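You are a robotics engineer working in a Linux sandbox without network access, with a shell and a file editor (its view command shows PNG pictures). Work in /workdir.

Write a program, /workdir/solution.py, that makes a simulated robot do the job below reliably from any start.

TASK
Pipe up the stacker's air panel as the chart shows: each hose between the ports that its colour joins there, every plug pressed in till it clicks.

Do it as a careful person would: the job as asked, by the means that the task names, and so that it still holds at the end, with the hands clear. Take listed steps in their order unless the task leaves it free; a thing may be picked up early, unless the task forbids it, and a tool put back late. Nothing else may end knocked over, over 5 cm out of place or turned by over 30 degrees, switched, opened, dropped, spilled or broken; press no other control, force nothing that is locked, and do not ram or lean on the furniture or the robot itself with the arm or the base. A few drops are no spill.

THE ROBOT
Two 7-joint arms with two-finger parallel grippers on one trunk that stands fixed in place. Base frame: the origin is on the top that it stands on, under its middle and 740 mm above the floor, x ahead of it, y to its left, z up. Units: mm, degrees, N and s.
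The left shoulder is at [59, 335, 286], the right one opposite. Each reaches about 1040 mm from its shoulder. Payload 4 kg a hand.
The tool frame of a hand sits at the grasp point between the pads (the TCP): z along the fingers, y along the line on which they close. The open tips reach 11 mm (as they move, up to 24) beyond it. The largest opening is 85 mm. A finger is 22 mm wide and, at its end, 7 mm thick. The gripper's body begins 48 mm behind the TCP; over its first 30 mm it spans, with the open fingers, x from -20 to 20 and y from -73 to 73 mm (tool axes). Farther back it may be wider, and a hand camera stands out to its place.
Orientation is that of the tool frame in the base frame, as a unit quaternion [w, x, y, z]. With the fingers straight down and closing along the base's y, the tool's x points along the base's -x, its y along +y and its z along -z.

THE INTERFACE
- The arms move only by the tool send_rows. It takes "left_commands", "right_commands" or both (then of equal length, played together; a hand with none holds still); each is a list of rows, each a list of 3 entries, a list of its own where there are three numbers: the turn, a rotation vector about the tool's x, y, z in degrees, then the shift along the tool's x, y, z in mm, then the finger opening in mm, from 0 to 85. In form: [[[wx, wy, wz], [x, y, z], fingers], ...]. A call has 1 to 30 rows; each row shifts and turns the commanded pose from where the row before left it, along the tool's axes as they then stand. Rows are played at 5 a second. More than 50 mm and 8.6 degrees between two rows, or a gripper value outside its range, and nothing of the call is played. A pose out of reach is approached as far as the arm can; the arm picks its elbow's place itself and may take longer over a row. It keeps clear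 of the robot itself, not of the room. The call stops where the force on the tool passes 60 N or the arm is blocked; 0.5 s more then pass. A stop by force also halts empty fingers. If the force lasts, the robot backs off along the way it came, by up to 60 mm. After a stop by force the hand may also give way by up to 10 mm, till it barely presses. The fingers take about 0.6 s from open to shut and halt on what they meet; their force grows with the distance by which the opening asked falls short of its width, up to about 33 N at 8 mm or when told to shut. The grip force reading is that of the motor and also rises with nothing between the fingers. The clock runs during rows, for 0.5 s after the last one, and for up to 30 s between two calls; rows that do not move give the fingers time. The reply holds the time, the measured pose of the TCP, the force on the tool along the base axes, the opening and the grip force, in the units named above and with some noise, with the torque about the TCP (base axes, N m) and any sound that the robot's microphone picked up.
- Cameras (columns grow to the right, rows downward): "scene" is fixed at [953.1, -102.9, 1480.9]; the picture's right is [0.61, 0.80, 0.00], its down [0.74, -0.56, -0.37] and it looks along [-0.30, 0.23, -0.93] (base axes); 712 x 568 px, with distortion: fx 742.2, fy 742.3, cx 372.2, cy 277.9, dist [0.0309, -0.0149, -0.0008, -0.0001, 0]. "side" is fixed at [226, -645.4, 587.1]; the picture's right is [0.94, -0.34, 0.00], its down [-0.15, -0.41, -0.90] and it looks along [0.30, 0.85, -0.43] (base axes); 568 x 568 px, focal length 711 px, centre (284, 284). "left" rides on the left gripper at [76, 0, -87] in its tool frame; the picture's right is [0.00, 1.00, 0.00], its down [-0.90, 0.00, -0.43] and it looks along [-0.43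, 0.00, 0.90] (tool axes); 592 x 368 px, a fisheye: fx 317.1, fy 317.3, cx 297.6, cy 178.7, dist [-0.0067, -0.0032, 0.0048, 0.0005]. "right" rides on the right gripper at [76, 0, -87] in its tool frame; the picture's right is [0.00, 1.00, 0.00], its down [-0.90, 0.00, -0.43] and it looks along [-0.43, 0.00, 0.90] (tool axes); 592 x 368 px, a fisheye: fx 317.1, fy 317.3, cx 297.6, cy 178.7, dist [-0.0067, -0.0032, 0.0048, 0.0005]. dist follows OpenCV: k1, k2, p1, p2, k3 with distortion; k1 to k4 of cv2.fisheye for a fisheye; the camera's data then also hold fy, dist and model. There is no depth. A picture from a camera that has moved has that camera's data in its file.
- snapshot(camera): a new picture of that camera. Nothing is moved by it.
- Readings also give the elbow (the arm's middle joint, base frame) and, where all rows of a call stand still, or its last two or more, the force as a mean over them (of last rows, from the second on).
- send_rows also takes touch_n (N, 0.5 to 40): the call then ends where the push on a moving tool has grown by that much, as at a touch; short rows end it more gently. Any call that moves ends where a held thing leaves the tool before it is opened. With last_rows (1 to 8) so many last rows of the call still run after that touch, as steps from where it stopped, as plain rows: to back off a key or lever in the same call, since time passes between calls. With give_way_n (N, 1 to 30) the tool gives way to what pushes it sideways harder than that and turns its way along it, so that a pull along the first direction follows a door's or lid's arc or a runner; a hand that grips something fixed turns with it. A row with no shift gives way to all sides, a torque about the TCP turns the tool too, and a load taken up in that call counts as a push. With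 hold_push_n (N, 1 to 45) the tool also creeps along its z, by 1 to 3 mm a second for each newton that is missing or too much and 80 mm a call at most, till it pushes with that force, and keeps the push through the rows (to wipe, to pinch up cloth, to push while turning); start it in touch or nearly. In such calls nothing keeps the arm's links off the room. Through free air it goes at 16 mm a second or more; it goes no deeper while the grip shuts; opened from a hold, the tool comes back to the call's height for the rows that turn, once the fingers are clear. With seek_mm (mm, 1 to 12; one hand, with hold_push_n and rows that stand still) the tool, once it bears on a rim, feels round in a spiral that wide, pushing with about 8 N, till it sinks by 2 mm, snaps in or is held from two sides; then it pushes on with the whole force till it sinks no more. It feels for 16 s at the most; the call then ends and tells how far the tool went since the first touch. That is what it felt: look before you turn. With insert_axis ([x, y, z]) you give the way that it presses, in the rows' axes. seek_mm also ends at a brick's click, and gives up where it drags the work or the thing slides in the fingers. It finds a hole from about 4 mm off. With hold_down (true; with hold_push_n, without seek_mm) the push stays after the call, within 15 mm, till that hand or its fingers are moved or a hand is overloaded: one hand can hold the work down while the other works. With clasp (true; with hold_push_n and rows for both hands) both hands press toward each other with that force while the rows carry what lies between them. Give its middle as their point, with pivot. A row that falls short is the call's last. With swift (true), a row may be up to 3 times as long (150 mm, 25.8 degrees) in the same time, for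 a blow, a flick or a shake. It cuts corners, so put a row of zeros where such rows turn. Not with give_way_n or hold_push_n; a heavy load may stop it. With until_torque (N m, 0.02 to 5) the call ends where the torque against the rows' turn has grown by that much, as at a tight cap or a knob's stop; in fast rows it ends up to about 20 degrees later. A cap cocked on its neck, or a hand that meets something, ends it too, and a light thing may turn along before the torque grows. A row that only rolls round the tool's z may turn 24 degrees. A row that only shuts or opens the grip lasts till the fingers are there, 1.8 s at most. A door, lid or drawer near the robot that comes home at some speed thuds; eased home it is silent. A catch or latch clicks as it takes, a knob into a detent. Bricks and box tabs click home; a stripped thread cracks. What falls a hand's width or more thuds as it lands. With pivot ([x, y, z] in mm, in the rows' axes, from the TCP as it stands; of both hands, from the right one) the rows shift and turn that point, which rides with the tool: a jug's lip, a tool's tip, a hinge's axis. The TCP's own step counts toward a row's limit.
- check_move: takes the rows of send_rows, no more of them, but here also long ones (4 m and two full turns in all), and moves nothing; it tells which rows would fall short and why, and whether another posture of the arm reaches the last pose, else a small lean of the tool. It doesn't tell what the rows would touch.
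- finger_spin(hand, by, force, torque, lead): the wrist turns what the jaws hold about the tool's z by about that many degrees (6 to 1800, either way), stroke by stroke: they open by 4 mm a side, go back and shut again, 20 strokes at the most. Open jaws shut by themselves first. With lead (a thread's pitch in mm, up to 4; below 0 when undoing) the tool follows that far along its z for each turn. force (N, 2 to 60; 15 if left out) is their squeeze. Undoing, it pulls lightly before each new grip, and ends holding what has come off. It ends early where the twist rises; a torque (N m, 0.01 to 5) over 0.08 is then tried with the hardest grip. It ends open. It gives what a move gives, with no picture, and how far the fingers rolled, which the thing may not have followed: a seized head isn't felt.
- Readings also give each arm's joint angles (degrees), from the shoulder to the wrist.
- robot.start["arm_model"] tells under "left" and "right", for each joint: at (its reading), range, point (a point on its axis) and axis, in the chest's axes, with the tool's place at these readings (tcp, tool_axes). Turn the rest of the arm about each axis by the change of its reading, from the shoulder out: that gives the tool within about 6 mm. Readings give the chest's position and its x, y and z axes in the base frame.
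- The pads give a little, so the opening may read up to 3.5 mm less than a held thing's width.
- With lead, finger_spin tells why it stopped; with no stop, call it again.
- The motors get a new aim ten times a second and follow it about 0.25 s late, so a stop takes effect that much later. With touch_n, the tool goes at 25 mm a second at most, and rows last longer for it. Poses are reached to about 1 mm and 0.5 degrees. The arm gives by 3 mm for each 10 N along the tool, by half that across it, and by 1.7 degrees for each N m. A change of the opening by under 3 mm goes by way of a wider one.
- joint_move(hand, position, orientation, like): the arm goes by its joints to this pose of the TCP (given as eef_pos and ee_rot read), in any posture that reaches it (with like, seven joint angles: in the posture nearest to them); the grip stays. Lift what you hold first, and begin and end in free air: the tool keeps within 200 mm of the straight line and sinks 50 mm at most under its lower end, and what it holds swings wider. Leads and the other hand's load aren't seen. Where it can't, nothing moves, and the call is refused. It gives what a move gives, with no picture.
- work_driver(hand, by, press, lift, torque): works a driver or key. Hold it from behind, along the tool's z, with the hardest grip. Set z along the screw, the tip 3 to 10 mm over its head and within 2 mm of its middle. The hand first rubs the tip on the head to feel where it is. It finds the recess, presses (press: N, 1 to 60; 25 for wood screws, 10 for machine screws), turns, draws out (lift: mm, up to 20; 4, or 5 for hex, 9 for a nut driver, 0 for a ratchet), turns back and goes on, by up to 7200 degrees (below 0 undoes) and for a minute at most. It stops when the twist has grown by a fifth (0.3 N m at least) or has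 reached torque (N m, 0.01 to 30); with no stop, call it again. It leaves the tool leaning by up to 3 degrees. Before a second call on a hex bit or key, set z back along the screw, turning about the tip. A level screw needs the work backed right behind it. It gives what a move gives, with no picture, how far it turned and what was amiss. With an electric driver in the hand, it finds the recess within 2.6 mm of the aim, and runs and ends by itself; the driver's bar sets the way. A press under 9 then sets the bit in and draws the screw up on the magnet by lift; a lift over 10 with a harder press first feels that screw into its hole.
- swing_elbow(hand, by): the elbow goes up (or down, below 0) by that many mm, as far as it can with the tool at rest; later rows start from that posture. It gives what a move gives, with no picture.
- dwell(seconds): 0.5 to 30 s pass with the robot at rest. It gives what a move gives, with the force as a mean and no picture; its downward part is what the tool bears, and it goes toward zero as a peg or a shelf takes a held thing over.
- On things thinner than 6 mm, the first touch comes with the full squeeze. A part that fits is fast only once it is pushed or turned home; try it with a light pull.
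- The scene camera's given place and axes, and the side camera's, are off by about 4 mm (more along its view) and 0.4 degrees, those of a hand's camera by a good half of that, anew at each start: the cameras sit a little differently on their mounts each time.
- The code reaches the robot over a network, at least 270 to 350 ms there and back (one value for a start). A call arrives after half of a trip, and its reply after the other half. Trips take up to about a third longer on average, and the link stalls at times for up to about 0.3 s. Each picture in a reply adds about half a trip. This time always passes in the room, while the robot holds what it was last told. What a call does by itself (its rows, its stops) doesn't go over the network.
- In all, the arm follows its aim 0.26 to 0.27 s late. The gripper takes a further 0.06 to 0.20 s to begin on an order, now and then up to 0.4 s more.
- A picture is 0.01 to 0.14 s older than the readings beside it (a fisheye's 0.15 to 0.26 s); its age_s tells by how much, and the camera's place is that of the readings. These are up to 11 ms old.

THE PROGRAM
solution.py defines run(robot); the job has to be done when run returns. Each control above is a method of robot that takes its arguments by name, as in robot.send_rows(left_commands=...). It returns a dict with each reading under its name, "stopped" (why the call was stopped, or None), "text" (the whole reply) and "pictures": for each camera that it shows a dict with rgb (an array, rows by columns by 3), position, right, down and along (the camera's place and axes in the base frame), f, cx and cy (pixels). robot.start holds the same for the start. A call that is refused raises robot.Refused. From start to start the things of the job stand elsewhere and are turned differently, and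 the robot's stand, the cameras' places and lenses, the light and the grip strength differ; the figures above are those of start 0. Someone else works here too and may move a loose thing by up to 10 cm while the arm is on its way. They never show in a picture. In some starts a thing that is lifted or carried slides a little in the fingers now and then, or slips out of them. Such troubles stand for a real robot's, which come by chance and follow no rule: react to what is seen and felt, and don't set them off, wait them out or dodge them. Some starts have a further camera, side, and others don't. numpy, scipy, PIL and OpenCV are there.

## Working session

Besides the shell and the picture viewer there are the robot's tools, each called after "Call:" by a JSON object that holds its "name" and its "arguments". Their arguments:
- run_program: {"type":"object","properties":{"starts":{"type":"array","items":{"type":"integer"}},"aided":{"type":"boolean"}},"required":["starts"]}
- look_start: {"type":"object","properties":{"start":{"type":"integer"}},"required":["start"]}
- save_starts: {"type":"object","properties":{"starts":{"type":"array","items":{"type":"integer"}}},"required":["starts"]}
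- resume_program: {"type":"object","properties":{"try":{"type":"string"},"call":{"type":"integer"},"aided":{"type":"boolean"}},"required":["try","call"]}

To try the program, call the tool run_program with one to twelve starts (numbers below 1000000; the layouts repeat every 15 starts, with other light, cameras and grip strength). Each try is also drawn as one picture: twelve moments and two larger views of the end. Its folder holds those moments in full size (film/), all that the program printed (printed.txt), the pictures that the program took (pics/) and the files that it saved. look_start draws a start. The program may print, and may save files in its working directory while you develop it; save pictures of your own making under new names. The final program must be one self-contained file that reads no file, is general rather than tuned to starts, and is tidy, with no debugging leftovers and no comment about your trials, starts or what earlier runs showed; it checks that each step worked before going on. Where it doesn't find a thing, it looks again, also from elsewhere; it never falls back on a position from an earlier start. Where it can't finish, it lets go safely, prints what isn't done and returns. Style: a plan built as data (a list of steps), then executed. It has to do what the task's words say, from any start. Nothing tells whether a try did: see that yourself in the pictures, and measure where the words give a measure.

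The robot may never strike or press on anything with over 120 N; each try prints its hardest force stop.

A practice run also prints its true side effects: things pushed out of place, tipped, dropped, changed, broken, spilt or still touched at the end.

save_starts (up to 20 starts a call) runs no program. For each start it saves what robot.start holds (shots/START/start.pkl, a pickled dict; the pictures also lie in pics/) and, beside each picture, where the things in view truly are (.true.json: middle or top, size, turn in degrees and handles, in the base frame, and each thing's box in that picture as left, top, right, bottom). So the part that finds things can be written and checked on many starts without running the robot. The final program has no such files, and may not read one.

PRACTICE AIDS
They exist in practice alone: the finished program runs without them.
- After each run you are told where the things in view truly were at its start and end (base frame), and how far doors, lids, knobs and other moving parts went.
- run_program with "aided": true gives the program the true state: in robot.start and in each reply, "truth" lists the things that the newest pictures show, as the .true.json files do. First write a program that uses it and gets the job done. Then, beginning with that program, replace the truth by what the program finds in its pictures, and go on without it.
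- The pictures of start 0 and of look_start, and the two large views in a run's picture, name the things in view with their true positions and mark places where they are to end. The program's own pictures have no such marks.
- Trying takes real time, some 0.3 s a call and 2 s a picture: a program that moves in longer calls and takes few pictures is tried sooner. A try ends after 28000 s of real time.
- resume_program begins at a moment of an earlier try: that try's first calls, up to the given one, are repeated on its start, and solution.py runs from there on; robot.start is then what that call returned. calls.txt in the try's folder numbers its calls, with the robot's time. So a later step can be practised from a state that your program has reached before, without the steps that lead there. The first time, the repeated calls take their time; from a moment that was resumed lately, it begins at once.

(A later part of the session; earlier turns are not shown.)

```bash
cd /workdir/dev && ls -la . src && cat build.sh && wc -l src/*.py && cat src/00_head.py src/05_things.py src/10_geom.py src/20_arm.py
```

```text
.:
total 5584
drwxr-xr-x 3 agent agent    4096 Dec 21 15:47 .
drwxr-xr-x 7 agent agent    4096 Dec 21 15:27 ..
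-rwxr-xr-x 1 agent agent     201 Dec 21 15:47 build.sh
-rw-r--r-- 1 agent agent    1960 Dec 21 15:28 cam.py
-rw-r--r-- 1 agent agent    1115 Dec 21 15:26 e1.py
-rw-r--r-- 1 agent agent    1451 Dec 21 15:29 e2.py
-rw-r--r-- 1 agent agent    1972 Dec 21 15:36 e3.py
-rw-r--r-- 1 agent agent     874 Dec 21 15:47 e4.py
-rw-r--r-- 1 agent agent    1283 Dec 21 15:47 fake.py
-rw-r--r-- 1 agent agent    1688 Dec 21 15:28 g1.py
-rw-r--r-- 1 agent agent     838 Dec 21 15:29 g2.py
-rw-r--r-- 1 agent agent     892 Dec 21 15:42 g3.py
-rw-r--r-- 1 agent agent    1121 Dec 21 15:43 g4.py
-rw-r--r-- 1 agent agent     648 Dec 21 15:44 lib.py
-rw-r--r-- 1 agent agent    1850 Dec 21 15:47 log.py
-rw-r--r-- 1 agent agent 1320721 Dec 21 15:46 m1.png
-rw-r--r-- 1 agent agent 1305152 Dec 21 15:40 m2.png
-rw-r--r-- 1 agent agent 2990742 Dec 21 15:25 m3.png
-rw-r--r-- 1 agent agent     449 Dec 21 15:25 mont.py
drwxr-xr-x 2 agent agent    4096 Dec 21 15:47 src
-rw-r--r-- 1 agent agent     867 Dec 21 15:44 t1.py
-rw-r--r-- 1 agent agent     449 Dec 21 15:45 t2.py
-rw-r--r-- 1 agent agent     917 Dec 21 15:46 t3.py
-rw-r--r-- 1 agent agent     121 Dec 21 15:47 t4.py
-rw-r--r-- 1 agent agent     918 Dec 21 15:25 tab.py
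-rw-r--r-- 1 agent agent    1983 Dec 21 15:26 x0.py

src:
total 60
drwxr-xr-x 2 agent agent 4096 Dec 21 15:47 .
drwxr-xr-x 3 agent agent 4096 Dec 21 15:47 ..
-rw-r--r-- 1 agent agent  865 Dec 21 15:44 00_head.py
-rw-r--r-- 1 agent agent 1630 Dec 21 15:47 05_things.py
-rw-r--r-- 1 agent agent 3537 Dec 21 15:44 10_geom.py
-rw-r--r-- 1 agent agent 6141 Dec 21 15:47 20_arm.py
-rw-r--r-- 1 agent agent 3606 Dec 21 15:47 30_room.py
-rw-r--r-- 1 agent agent 5264 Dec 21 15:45 40_view.py
-rw-r--r-- 1 agent agent 6094 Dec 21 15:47 45_panel.py
-rw-r--r-- 1 agent agent 3436 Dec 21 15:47 60_rig.py
-rw-r--r-- 1 agent agent 6965 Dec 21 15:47 65_route.py
#!/bin/bash
cd /workdir/dev
if [ "$1" = final ]; then cat src/*.py > ../solution.py; else cat src/*.py log.py $1 > ../solution.py; fi
python3 -m py_compile ../solution.py && wc -l ../solution.py; date
   27 src/00_head.py
   29 src/05_things.py
  117 src/10_geom.py
  120 src/20_arm.py
   79 src/30_room.py
  123 src/40_view.py
  125 src/45_panel.py
   74 src/60_rig.py
  119 src/65_route.py
  813 total
"""Pipes up the stacker's air panel as its chart shows.

The panel, the chart and the hoses are found in the pictures.  Each hose is then
fitted in two steps: one plug is picked off the bench, turned nipple down and
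pressed into its port, which leaves the springy hose standing as an arch; the
plug that hangs from the arch is then taken and pressed into the other port.

Units are mm, degrees, N and s; places are in the base frame unless named otherwise.
"""
import itertools
from dataclasses import dataclass, field

import cv2
import numpy as np
from scipy.optimize import least_squares
from scipy.spatial import cKDTree
from scipy.spatial.transform import Rotation

UP = np.array([0.0, 0.0, 1.0])
HANDS = ("left", "right")
RNG = np.random.default_rng(1)


class Setback(Exception):
    """A step did not work; it may be tried again from what is seen now."""


# ---------------------------------------------------------------- the things of the job

# The panel's frame lies on the bench under port B: x runs along the valve row from
# P to D and y from that row toward the cylinders.  A port is given by its mouth.
PORTS = {
    "AIR": (-170.0, 0.0, 61.0), "P": (-90.0, 0.0, 47.0), "A": (-45.0, 0.0, 47.0), "B": (0.0, 0.0, 47.0),
    "C": (45.0, 0.0, 47.0), "D": (90.0, 0.0, 47.0), "IN": (-155.0, 150.0, 57.0), "OUT": (-65.0, 150.0, 57.0),
    "UP": (5.0, 150.0, 57.0), "DOWN": (95.0, 150.0, 57.0)}
PANEL_MIDDLE = np.array([-35.0, 75.0, 45.0])
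PANEL_BLOCKS = np.array([  # x from, x to, y from, y to, top
    (-212, 142, -58, 208, 6), (-111, 111, -21, 21, 35), (-62, 92, 21, 75, 38), (-193, -151, -21, 73, 49),
    (-173, -55, 132, 168, 45), (-11, 107, 132, 168, 45), (-200, 134, 143, 157, 33)], float)

# The chart's frame lies on the bench under the middle of its lower edge, x to the right.
# Its dots are given to the right and up its leaning face.
CHART_DOTS = {
    "AIR": (-159, 70), "P": (-68, 70), "A": (-17, 70), "B": (34, 70), "C": (85, 70), "D": (136, 70),
    "IN": (-140, 216), "OUT": (-39, 216), "UP": (40, 216), "DOWN": (141, 216)}
CHART_HALF_WIDTH, CHART_DEPTH, CHART_HEIGHT, CHART_SLOPE = 210.0, 195.0, 266.0, np.radians(61)
CHART_FACE = np.array([[1, 0, 0], [0, np.cos(CHART_SLOPE), np.sin(CHART_SLOPE)]])

COLOURS = ("blue", "green", "yellow", "red", "black")

# A plug is given by the middle of its coloured sleeve and its axis toward the nipple.
SLEEVE_RADIUS, SLEEVE_HALF = 8.0, 13.0
NIPPLE_LENGTH, FERRULE_LENGTH = 12.0, 9.0
HOSE_RADIUS, HOSE_LENGTH = 3.0, 400.0


# ---------------------------------------------------------------- geometry

def norm(v):
    return np.linalg.norm(v, axis=-1)


def unit(v):
    v = np.asarray(v, float)
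    return v / (norm(v)[..., None] + 1e-12)


def dot(a, b):
    return (a * b).sum(-1)


def heading(degrees):
    """Level unit vectors at these compass angles."""
    a = np.radians(degrees)
    return np.stack([np.cos(a), np.sin(a), np.zeros_like(a)], -1)


def bearing(v):
    return np.degrees(np.arctan2(v[..., 1], v[..., 0]))


def wrap(degrees):
    return (degrees + 180.0) % 360.0 - 180.0


def angle_between(a, b):
    return np.degrees(np.arccos(np.clip(dot(unit(a), unit(b)), -1, 1)))


def frame(z, x):
    """Rotation matrices with this z axis and their x axis as near to x as can be."""
    z, x = np.broadcast_arrays(unit(z), np.asarray(x, float))
    x = unit(x - dot(x, z)[..., None] * z)
    return np.stack([x, np.cross(z, x), z], -1)


def turn(rotvec):
    """Rotation matrices for rotation vectors in degrees."""
    v = np.asarray(rotvec, float)
    return Rotation.from_rotvec(v.reshape(-1, 3), degrees=True).as_matrix().reshape(v.shape + (3,))


def turn_of(R):
    """Rotation vectors in degrees for rotation matrices."""
    return Rotation.from_matrix(R.reshape(-1, 3, 3)).as_rotvec(degrees=True).reshape(R.shape[:-1])


def apply(R, v):
    return (R @ np.asarray(v, float)[..., None])[..., 0]


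def transposed(R):
    return np.swapaxes(R, -1, -2)


def grid(*axes):
    """Every combination of the axes' values, as one flat array for each axis."""
    return [g.ravel() for g in np.meshgrid(*axes, indexing="ij")]


def line(a, b, n):
    return np.linspace(np.asarray(a, float), np.asarray(b, float), n)


@dataclass
class Pose:
    """A place and its axes; both may carry leading dimensions for many poses at once."""
    p: np.ndarray
    R: np.ndarray

    def __getitem__(self, i):
        return Pose(self.p[i], self.R[i])

    def __mul__(self, other):
        return Pose(self.p + apply(self.R, other.p), self.R @ other.R)

    def inverse(self):
        return Pose(-apply(transposed(self.R), self.p), transposed(self.R))

    def points(self, local):
        return np.asarray(local, float) @ transposed(self.R) + (self.p[..., None, :] if self.p.ndim > 1 else self.p)

    def local(self, points):
        return (np.asarray(points, float) - self.p) @ self.R

    def shifted(self, by):
        return Pose(self.p + by, self.R)

    def backed(self, by):
        return Pose(self.p - by * self.R[..., 2], self.R)

    def toward(self, other, share):
        """The poses at these shares of the straight way to the other."""
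        share = np.asarray(share, float)[..., None]
        return Pose(self.p + share * (other.p - self.p), self.R @ turn(share * turn_of(self.R.T @ other.R)))


def anneal(score, start, spread, rounds=12, size=120):
    """The parameters with the highest score, by drawing ever closer round the best so far."""
    mean, root = np.array(start, float), np.diag(np.asarray(spread, float))
    best, best_score = mean, -np.inf
    for _ in range(rounds):
        trial = mean + RNG.standard_normal((size, len(mean))) @ root.T
        trial[0], trial[1] = best, mean
        scores = score(trial)
        order = np.argsort(-scores)[:size // 6]
        best, best_score = trial[order[0]], scores[order[0]]
        away = trial[order] - mean
        root = np.linalg.cholesky(0.75 * away.T @ away / len(order) + 0.25 * root @ root.T)
        mean = trial[order].mean(0)
    return best, best_score


# ---------------------------------------------------------------- the arms

def spin(axis, degrees):
    """Rotation matrices about one fixed axis."""
    k = np.cross(np.eye(3), axis)
    a = np.radians(degrees)[..., None, None]
    return np.eye(3) + np.sin(a) * k + (1 - np.cos(a)) * (k @ k)


def hand_spheres(opening):
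    """Spheres (x, y, z, radius) in the tool frame that cover a hand; the pads come first."""
    h = opening / 2
    tip = finger_reach(opening)
    pads = [(x, s * (h + 3.5), tip - z, 3.7) for s in (-1, 1) for x in (-7.5, 7.5) for z in (3.5, 13, 24)]
    links = [(0, s * y, z, r) for s in (-1, 1) for y, z, r in (
        (h + 9, tip - 44, 12), (h + 20, tip - 52, 14), (h / 2 + 42, -50, 15), (h / 4 + 52, -70, 15),
        (h / 2 + 10, -52, 19), (18, -78, 26))]
    body = [(0, 0, z, 41) for z in (-115, -145, -175, -205, -235)]
    fittings = [(-39, y, z, 14) for y in (-10, 10) for z in (-90, -110)] + [(83, 0, -99, 20), (55, 0, -115, 9)]
    module = [(55, y, -150, 19) for y in (-30, 0, 30)]
    return np.array(pads + links + body + fittings + module)


PADS = 12
HAND_EYE = np.array([76.0, 0.0, -87.0])   # a hand camera's place in the tool frame
HAND_GAZE = np.array([-0.30, 0.0, 0.95])  # the middle of what it sees past the fingers


def finger_reach(opening):
    """How far the finger tips stand out beyond the TCP."""
    return 23.8 - 57.15 * (1 - np.sqrt(1 - ((opening / 2 - 5) / 57.15) ** 2))


class Arm:
    """The kinematics of one arm, for choosing postures and checking what its links pass."""

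    LINK_RADII = np.array([60, 60, 75, 56, 54, 54, 64, 48])
    SWIVELS = np.array([-60, -35, -15, 0, 15, 35, 60])

    def __init__(self, model, chest):
        self.axes = np.array(model["axis"]) @ chest.R.T
        self.joints = chest.points(model["point"])
        self.tool = chest * Pose(np.array(model["tcp"]), np.array(model["tool_axes"]).T)
        self.at = np.array(model["at"])
        self.low, self.high = np.array(model["range"]).T
        _, axes, self.straight = self.chain(np.zeros(7))
        self.signs = np.sign([axes[i, 1 if i % 2 else 2] for i in range(7)])
        self.shoulder = np.append(self.joints[0, :2], self.joints[1, 2])
        self.upper, self.fore = norm(self.joints[3] - self.joints[1]), norm(self.joints[5] - self.joints[3])
        self.hand = norm(self.tool.p - self.joints[5])

    def chain(self, q):
        """The joints' places and axes and the tool's pose at these joint angles."""
        R = np.broadcast_to(np.eye(3), q.shape[:-1] + (3, 3))
        t = np.zeros(q.shape[:-1] + (3,))
        places, axes = [], []
        for i in range(7):
            places.append(R @ self.joints[i] + t)
            axes.append(R @ self.axes[i])
            R = R @ spin(unit(self.axes[i]), q[..., i] - self.at[i])
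            t = places[-1] - R @ self.joints[i]
        return np.stack(places, -2), np.stack(axes, -2), Pose(R @ self.tool.p + t, R @ self.tool.R)

    def links(self, q):
        """The centres of the spheres that cover the links, and the tool's pose."""
        places, _, tool = self.chain(q)
        shoulder, elbow, wrist = places[..., 1, :], places[..., 3, :], places[..., 5, :]
        centres = [shoulder + s * (elbow - shoulder) for s in (0.45, 0.72, 1)]
        centres += [elbow + s * (wrist - elbow) for s in (0.28, 0.52, 0.76, 1)]
        return np.stack(centres + [wrist + 50 * tool.R[..., 2]], -2), tool

    def follow(self, q, goal, steps=3):
        """The joint angles nearest to q that reach the goal, and whether they do."""
        q = np.array(q, float)
        for step in range(steps + 1):
            places, axes, tool = self.chain(q)
            twist = 0.5 * np.cross(tool.R, goal.R, axis=-2).sum(-1)
            miss = np.concatenate([goal.p - tool.p, 300 * twist], -1)
            if step == steps:
                return q, norm(miss) < 3
            J = np.concatenate([np.cross(axes, tool.p[..., None, :] - places), 300 * axes], -1)
            q += np.degrees(apply(J, np.linalg.solve(transposed(J) @ J + 40 * np.eye(6), miss[..., None])[..., 0]))

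    def margin(self, q):
        """Degrees left to the nearest joint limit; a nearly straight elbow counts as one."""
        return np.minimum(np.minimum(q - self.low, self.high - q).min(-1), (q[..., 3] - 12) / 1.5)

    def postures(self, goals, margin=6):
        """The postures that reach the goals, as (index of the goal, joint angles)."""
        index, swivel = grid(np.arange(len(goals.p)), self.SWIVELS)
        reach = (goals.p - self.hand * goals.R[..., 2] - self.shoulder)[index]
        span = norm(reach)
        near = (span < self.upper + self.fore - 3) & (span > 240)
        index, swivel, reach, span = index[near], swivel[near], reach[near], span[near]
        if not len(index):
            return index, np.zeros((0, 7))
        side = frame(reach, UP)
        along = (self.upper ** 2 - self.fore ** 2 + span ** 2) / (2 * span)
        out = np.sqrt(np.maximum(self.upper ** 2 - along ** 2, 1))
        elbow = apply(side, heading(swivel) * out[:, None] + UP * along[:, None])
        y_axis = np.array([0.0, 1.0, 0.0])
        found = []
        for lean in (1, -1):
            q1, q2 = bearing(lean * elbow), lean * angle_between(elbow, UP)
            R = spin(UP, q1) @ spin(y_axis, q2)
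            forearm = apply(transposed(R), reach - elbow)
            q3, q4 = bearing(self.signs[3] * forearm), self.signs[3] * angle_between(forearm, UP)
            rest = transposed(R @ spin(UP, q3) @ spin(y_axis, q4)) @ goals.R[index] @ self.straight.R.T
            for bend in (1, -1):
                q5, q6 = bearing(bend * rest[..., 2]), bend * angle_between(rest[..., 2], UP)
                q7 = bearing((transposed(spin(UP, q5) @ spin(y_axis, q6)) @ rest)[..., 0])
                found.append(wrap(np.stack([q1, q2, q3, q4, q5, q6, q7], -1) * self.signs))
        index, q = np.tile(index, 4), np.concatenate(found)
        keep = self.margin(q) > margin - 4
        index = index[keep]
        q, reached = self.follow(q[keep], goals[index])
        keep = reached & (self.margin(q) > margin)
        return index[keep], q[keep]
```

```bash
cd /workdir/dev && cat src/30_room.py src/40_view.py src/45_panel.py
```

```text
# ---------------------------------------------------------------- what must not be hit

def capsule_gap(points, a, b, radius):
    share = np.clip((points - a) @ (b - a) / ((b - a) @ (b - a)), 0, 1)
    return norm(points - a - share[..., None] * (b - a)) - radius


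class Room:
    """All that is known of the surroundings, with distances to it."""

    WALL_DISTANCE = 490.0  # of the walls behind and beside the bench, from port B

    def __init__(self):
        self.panel = None
        self.chart = None
        self.hoses = {}   # colour: points along the hose
        self.plugs = {}   # colour: its plugs as last seen
        self.robot = []   # capsules of the mast, the arms' feet and the resting arm

    def port(self, name):
        return self.panel.points(PORTS[name])

    def bench_gap(self, points):
        """Distances to the bench top and the panel."""
        gap = points[..., 2].copy()
        if self.panel is not None:
            near = (gap < 130) & (norm(points[..., :2] - self.panel.points(PANEL_MIDDLE)[:2]) < 300)
            x, y, z = self.panel.local(points[near]).T[..., None]
            b, ports = PANEL_BLOCKS.T, np.array(list(PORTS.values())).T
            flat = np.hypot(np.maximum(0, np.maximum(b[0] - x, x - b[1])), np.maximum(0, np.maximum(b[2] - y, y - b[3])))
            flat = np.hstack([flat, np.maximum(0, np.hypot(x - ports[0], y - ports[1]) - 9.5)])
            over = z - np.append(b[4], ports[2])
            gap[near] = np.minimum(gap[near], np.where(flat > 0, np.hypot(flat, np.maximum(over, 0)), over).min(-1))
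        return gap

    def chart_gap(self, points):
        """Distances to the chart's easel; until it is found, to all places where it could stand."""
        if self.chart is not None:
            foot, half = self.chart, CHART_HALF_WIDTH
        else:
            foot, half = Pose(self.panel.points([0, 225, 0]), self.panel.R), 340
        x, y, z = np.moveaxis(foot.local(points), -1, 0)
        faces = np.stack([np.maximum(z * np.cos(CHART_SLOPE) - y * np.sin(CHART_SLOPE), z - CHART_HEIGHT),
                          np.abs(x) - half, y - CHART_DEPTH], -1)
        return norm(np.maximum(faces, 0)) + np.minimum(faces.max(-1), 0)

    def far_gap(self, points):
        """Distances to the things that are to be given a wide berth."""
        gaps = [capsule_gap(points, *capsule) for capsule in self.robot]
        if self.panel is not None:
            gaps += [self.chart_gap(points), self.WALL_DISTANCE - self.panel.local(points)[..., :2].max(-1)]
        return np.min(gaps, 0)

    def plug_gap(self, points, but=None):
        """Distances to the plugs that lie or stand about."""
        beads = [plug.at(s) for plugs in self.plugs.values() for plug in plugs if plug is not but
                 for s in (-14, -6, 2, 10)]
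        return cloud_gap(points, beads) - SLEEVE_RADIUS

    def hose_gap(self, points, but=None):
        beads = [p for colour, hose in self.hoses.items() if colour != but for p in hose]
        return cloud_gap(points, beads) - HOSE_RADIUS


def cloud_gap(points, beads, far=130.0):
    """Distances to the nearest bead, up to far."""
    gap = np.full(points.shape[:-1], far)
    if len(beads):
        beads = np.asarray(beads)
        near = ((points > beads.min(0) - far) & (points < beads.max(0) + far)).all(-1)
        gap[near] = np.minimum(cKDTree(beads).query(points[near], distance_upper_bound=far)[0], far)
    return gap


def shortfall(gap, wanted):
    """Zero for a gap as wide as wanted, one for a touch, and more beyond."""
    return np.maximum(0, 1 - gap / wanted) ** 2


# ---------------------------------------------------------------- pictures

class Mount:
    """What is learnt about one camera: how it really sits, and the colour it gives the bench."""

    def __init__(self, spread):
        self.spread = np.array(spread, float)
        self.error = np.zeros(6)
        self.tints = []

    def correction(self, error=None):
        error = self.error if error is None else error
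        return Pose(error[:3], turn(error[3:]))


class View:
    """One picture with the geometry of its camera."""

    def __init__(self, picture, mount, tool=None, opening=None):
        self.mount, self.tool, self.opening = mount, tool, opening
        u, _, v = np.linalg.svd(np.array([picture["right"], picture["down"], picture["along"]], float).T)
        self.given = Pose(np.array(picture["position"], float), u @ v)
        self.f = np.array([picture["f"], picture.get("fy", picture["f"])], float)
        self.centre = np.array([picture["cx"], picture["cy"]], float)
        self.k = np.array(picture.get("dist", np.zeros(5)), float)
        self.fisheye = picture.get("model") == "fisheye"
        rgb = np.asarray(picture["rgb"], np.float32)
        self.size = np.array(rgb.shape[1::-1])
        self.rgb = rgb / self._bench_colour(rgb)
        self.layers = {}

    def _bench_colour(self, rgb):
        pixels = rgb[::3, ::3].reshape(-1, 3) + 1
        grey = pixels.mean(1)
        pale = np.ptp(pixels, axis=1) < 0.4 * grey
        low, high = np.percentile(grey[pale], (60, 95))
        colour = np.median(pixels[pale & (grey >= low) & (grey <= high)], 0)
        self.mount.tints.append(colour / colour.mean())
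        return (np.median(self.mount.tints, 0) * colour.mean()).astype(np.float32)

    @property
    def pose(self):
        return self.given * self.mount.correction()

    def _distort(self, n):
        k, x, y = self.k, n[..., :1], n[..., 1:]
        r2 = x * x + y * y
        if self.fisheye:
            return n * (1 + r2 * (k[0] + r2 * (k[1] + r2 * (k[2] + r2 * k[3]))))
        skew = np.concatenate([2 * k[2] * x * y + k[3] * (r2 + 2 * x * x), k[2] * (r2 + 2 * y * y) + 2 * k[3] * x * y], -1)
        return n * (1 + r2 * (k[0] + r2 * (k[1] + r2 * k[4]))) + skew

    def project(self, points, pose=None):
        c = (pose or self.pose).local(points)
        if self.fisheye:
            r = np.hypot(c[..., :1], c[..., 1:2]) + 1e-9
            n = c[..., :2] / r * np.minimum(np.arctan2(r, c[..., 2:]), 1.6)
        else:
            n = np.clip(c[..., :2] / np.maximum(c[..., 2:], 1), -1.5, 1.5)
        return self._distort(n) * self.f + self.centre

    def rays(self, pixels):
        seen = (np.asarray(pixels, float) - self.centre) / self.f
        n = seen.copy()
        for _ in range(6):
            n += seen - self._distort(n)
        r = norm(n)[..., None] + 1e-9
        c = np.concatenate([n * np.sin(r) / r, np.cos(r)] if self.fisheye else [n, np.ones_like(r)], -1)
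        return unit(c) @ self.pose.R.T

    def on_level(self, pixels, z):
        """Where these pixels' rays meet the level z."""
        rays, eye = self.rays(pixels), self.pose.p
        return eye + rays * (z - eye[2]) / np.minimum(rays[..., 2:], -1e-3)

    def shows(self, points, border=3):
        pixels = self.project(points)
        return ((pixels > border) & (pixels < self.size - 1 - border)).all(-1)

    def sample(self, layer, points, outside=0.0):
        """The layer's values at the places where these points show."""
        pixels = self.project(points).astype(np.float32)
        flat = pixels.reshape(-1, 2)
        padded = np.resize(flat, (-(-len(flat) // 1024), 1024, 2))
        values = cv2.remap(layer, padded, None, cv2.INTER_LINEAR, borderValue=(outside,) * 3)
        return values.reshape((-1,) + layer.shape[2:])[:len(flat)].reshape(pixels.shape[:-1] + layer.shape[2:])

    def layer(self, colour):
        """How much each pixel looks like this colour, from 0 to 1."""
        if colour not in self.layers:
            self.layers[colour] = likeness(self.rgb, colour)
        return self.layers[colour]


def ramp(x, low, high):
    return np.clip((x - low) / (high - low), 0, 1)


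def likeness(rgb, colour):
    """For colours given as shares of the bench's colour."""
    r, g, b = np.moveaxis(rgb, -1, 0)
    top = rgb.max(-1) + 0.06
    if colour == "blue":
        return ramp((b - np.maximum(r, g)) / top, 0.10, 0.40)
    if colour == "green":
        return ramp((g - r) / top, 0.12, 0.42) * ramp((g - b) / top, 0.0, 0.10)
    if colour == "red":
        return ramp((r - np.maximum(g, b)) / top, 0.15, 0.55) * ramp((g - b) / top, 0.22, 0.12)
    if colour == "black":
        return ramp(top, 0.75, 0.33) * ramp(np.ptp(rgb, axis=-1) / top, 0.45, 0.25)
    golden = ramp((np.minimum(r, g) - b) / top, 0.12, 0.52)
    if colour == "yellow":
        return golden * ramp(g / (r + 0.01), 0.76, 0.86)
    return golden * ramp(g / (r + 0.01), 0.50, 0.62)


def blobs(layer, smallest, largest):
    """The middles of the patches in a layer whose area in pixels lies between these."""
    _, _, stats, middles = cv2.connectedComponentsWithStats((layer > 0.5).astype(np.uint8))
    area = stats[1:, cv2.CC_STAT_AREA]
    return middles[1:][(area >= smallest) & (area <= largest)]


# ---------------------------------------------------------------- finding the panel and the chart

def level_pose(x, y, yaw):
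    return Pose(np.array([x, y, 0.0]), turn([0, 0, yaw]))


def match_pattern(pattern, view, pixels, tolerance):
    """The pose on the bench at which most points of the pattern show at these pixels, and how many do."""
    found = view.on_level(pixels[:60], pattern[:, 2, None, None])[..., :2] @ [1, 1j]
    flat = pattern[:, :2] @ [1, 1j]
    i, j, k, m = grid(*map(np.arange, (len(flat), len(flat), found.shape[1], found.shape[1])))
    want, have = flat[j] - flat[i], found[j, m] - found[i, k]
    fits = (i < j) & (np.abs(want) > 80) & (np.abs(np.abs(want) - np.abs(have)) < tolerance)
    if not fits.any():
        return None, 0
    rotor = np.exp(1j * np.angle(have[fits] / want[fits]))
    shift = found[i, k][fits] - rotor * flat[i[fits]]
    miss = np.abs((shift[:, None] + rotor[:, None] * flat)[..., None] - found)
    miss = miss[np.maximum(0, 1 - (miss.min(-1) / tolerance) ** 2).sum(-1).argmax()]
    hit = miss.min(-1) < tolerance
    a, b = flat[hit], found[hit, miss.argmin(-1)[hit]]
    yaw = np.angle(np.vdot(a - a.mean(), b - b.mean()))
    shift = b.mean() - np.exp(1j * yaw) * a.mean()
    return level_pose(shift.real, shift.imag, np.degrees(yaw)), int(hit.sum())


def find_panel(view):
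    """The panel's rough pose from the pattern of its brass ports, or None."""
    scale = view.f[0] / abs(view.pose.p[2] - 50)
    layer = cv2.morphologyEx(view.layer("brass"), cv2.MORPH_CLOSE, np.ones((3, 3), np.uint8))
    pixels = blobs(layer, 30 * scale ** 2, 700 * scale ** 2)
    pose, count = match_pattern(np.array(list(PORTS.values())), view, pixels, 9.0)
    return pose if count >= 7 else None


def find_chart(view):
    """The chart's pose from the pattern of its amber dots, or None."""
    layer = cv2.morphologyEx(view.layer("brass") - view.layer("yellow"), cv2.MORPH_OPEN, np.ones((3, 3), np.uint8))
    dots = np.array(list(CHART_DOTS.values())) @ CHART_FACE + 2 * UP
    pose, count = match_pattern(dots, view, blobs(layer, 12, 900), 7.0)
    return pose if count >= 8 else None


def read_chart(view, chart):
    """{colour: its two ports}, from the colour of the line that leaves each dot; None if unclear."""
    radius, angle = grid(np.arange(11, 19, 2), np.arange(0, 360, 6))
    ring = radius[:, None] * heading(angle)[:, :2]
    joins = {colour: [] for colour in COLOURS}
    for name, place in CHART_DOTS.items():
        points = chart.points((place + ring) @ CHART_FACE + 2 * UP)
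        strength = {c: np.sort(view.sample(view.layer(c), points))[-10:].mean() for c in COLOURS}
        strength["black"] = min(strength["black"], 0.4)  # a dot's name is black too
        colour = max(strength, key=strength.get)
        if strength[colour] > 0.3 and view.shows(points).all():
            joins[colour].append(name)
    return joins if all(len(ports) == 2 for ports in joins.values()) else None


def find_mouth(view, guess, reach):
    """The pixel of a port's bore, as a pale or dark disc in a brass ring near the guess, or None."""
    step = 0.4
    offsets = np.arange(-reach - 8, reach + 8.01, step)
    points = guess + np.stack(np.meshgrid(offsets, offsets, [0.0]), -1)[:, :, 0]
    rgb = view.sample(view.rgb, points)
    brass = (rgb[..., :2].mean(-1) - rgb[..., 2]) / (rgb.max(-1) + 0.15)
    y, x = np.mgrid[-20:21, -20:21] * step
    radius, sector = np.hypot(x, y), np.floor(np.arctan2(y, x) / (np.pi / 4)) % 8

    def mean_over(mask):
        return cv2.matchTemplate(brass, (mask / mask.sum()).astype(np.float32), cv2.TM_CCORR)

    disc = mean_over(radius < 4.6)
    ring = np.array([mean_over((radius > 5.2) & (radius < 7) & (sector == s)) for s in range(8)])
    score = cv2.GaussianBlur(ring.mean(0) - disc, (0, 0), 1.0)
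    row, col = np.unravel_index((score + ring.min(0) - disc).argmax(), score.shape)
    rows, cols = np.mgrid[:score.shape[0], :score.shape[1]]
    near = np.hypot(rows - row, cols - col) < 5
    weight = near * np.maximum(0, score - 0.93 * score[near].max())
    if (ring.min(0) - disc)[row, col] < 0.08 or score[row, col] < 0.15:
        return None
    middle = np.array([(weight * cols).sum(), (weight * rows).sum(), 0]) / weight.sum()
    return view.project(points[20, 20] + step * middle)


class Survey:
    """Fits the panel's pose and the cameras' mounting errors to all sightings of its ports."""

    def __init__(self, room, mounts):
        self.room, self.mounts = room, mounts
        self.sightings = []

    def add(self, view, reach=4.0):
        """Takes in the open ports that this picture shows; returns how many these are."""
        seen = []
        for name in PORTS:
            mouth = self.room.port(name)
            sight = view.pose.p - mouth
            if view.shows(mouth, 12) and unit(sight)[2] > 0.5 and norm(sight) < 420:
                pixel = find_mouth(view, mouth, reach)
                if pixel is not None:
                    seen.append((PORTS[name], pixel))
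        if len(seen) >= 2:
            self.sightings.append((view, *map(np.array, zip(*seen))))
            self._solve()
        return len(seen)

    def _solve(self):
        mounts = [self.mounts[hand] for hand in HANDS]
        panel = self.room.panel

        def misses(x):
            place = level_pose(*x[:3])
            errors = dict(zip(mounts, x[3:].reshape(-1, 6)))
            fixes = {mount: mount.correction(error) for mount, error in errors.items()}
            terms = [(view.project(place.points(ports), view.given * fixes[view.mount]) - pixels).ravel() / 0.5
                     for view, ports, pixels in self.sightings]
            return np.concatenate(terms + [error / mount.spread for mount, error in errors.items()])

        start = np.concatenate([panel.p[:2], [bearing(panel.R[:, 0])]] + [m.error for m in mounts])
        x = least_squares(misses, start, loss="soft_l1", f_scale=1.5, max_nfev=15).x
        self.room.panel = level_pose(*x[:3])
        for mount, error in zip(mounts, x[3:].reshape(-1, 6)):
            mount.error = error
```

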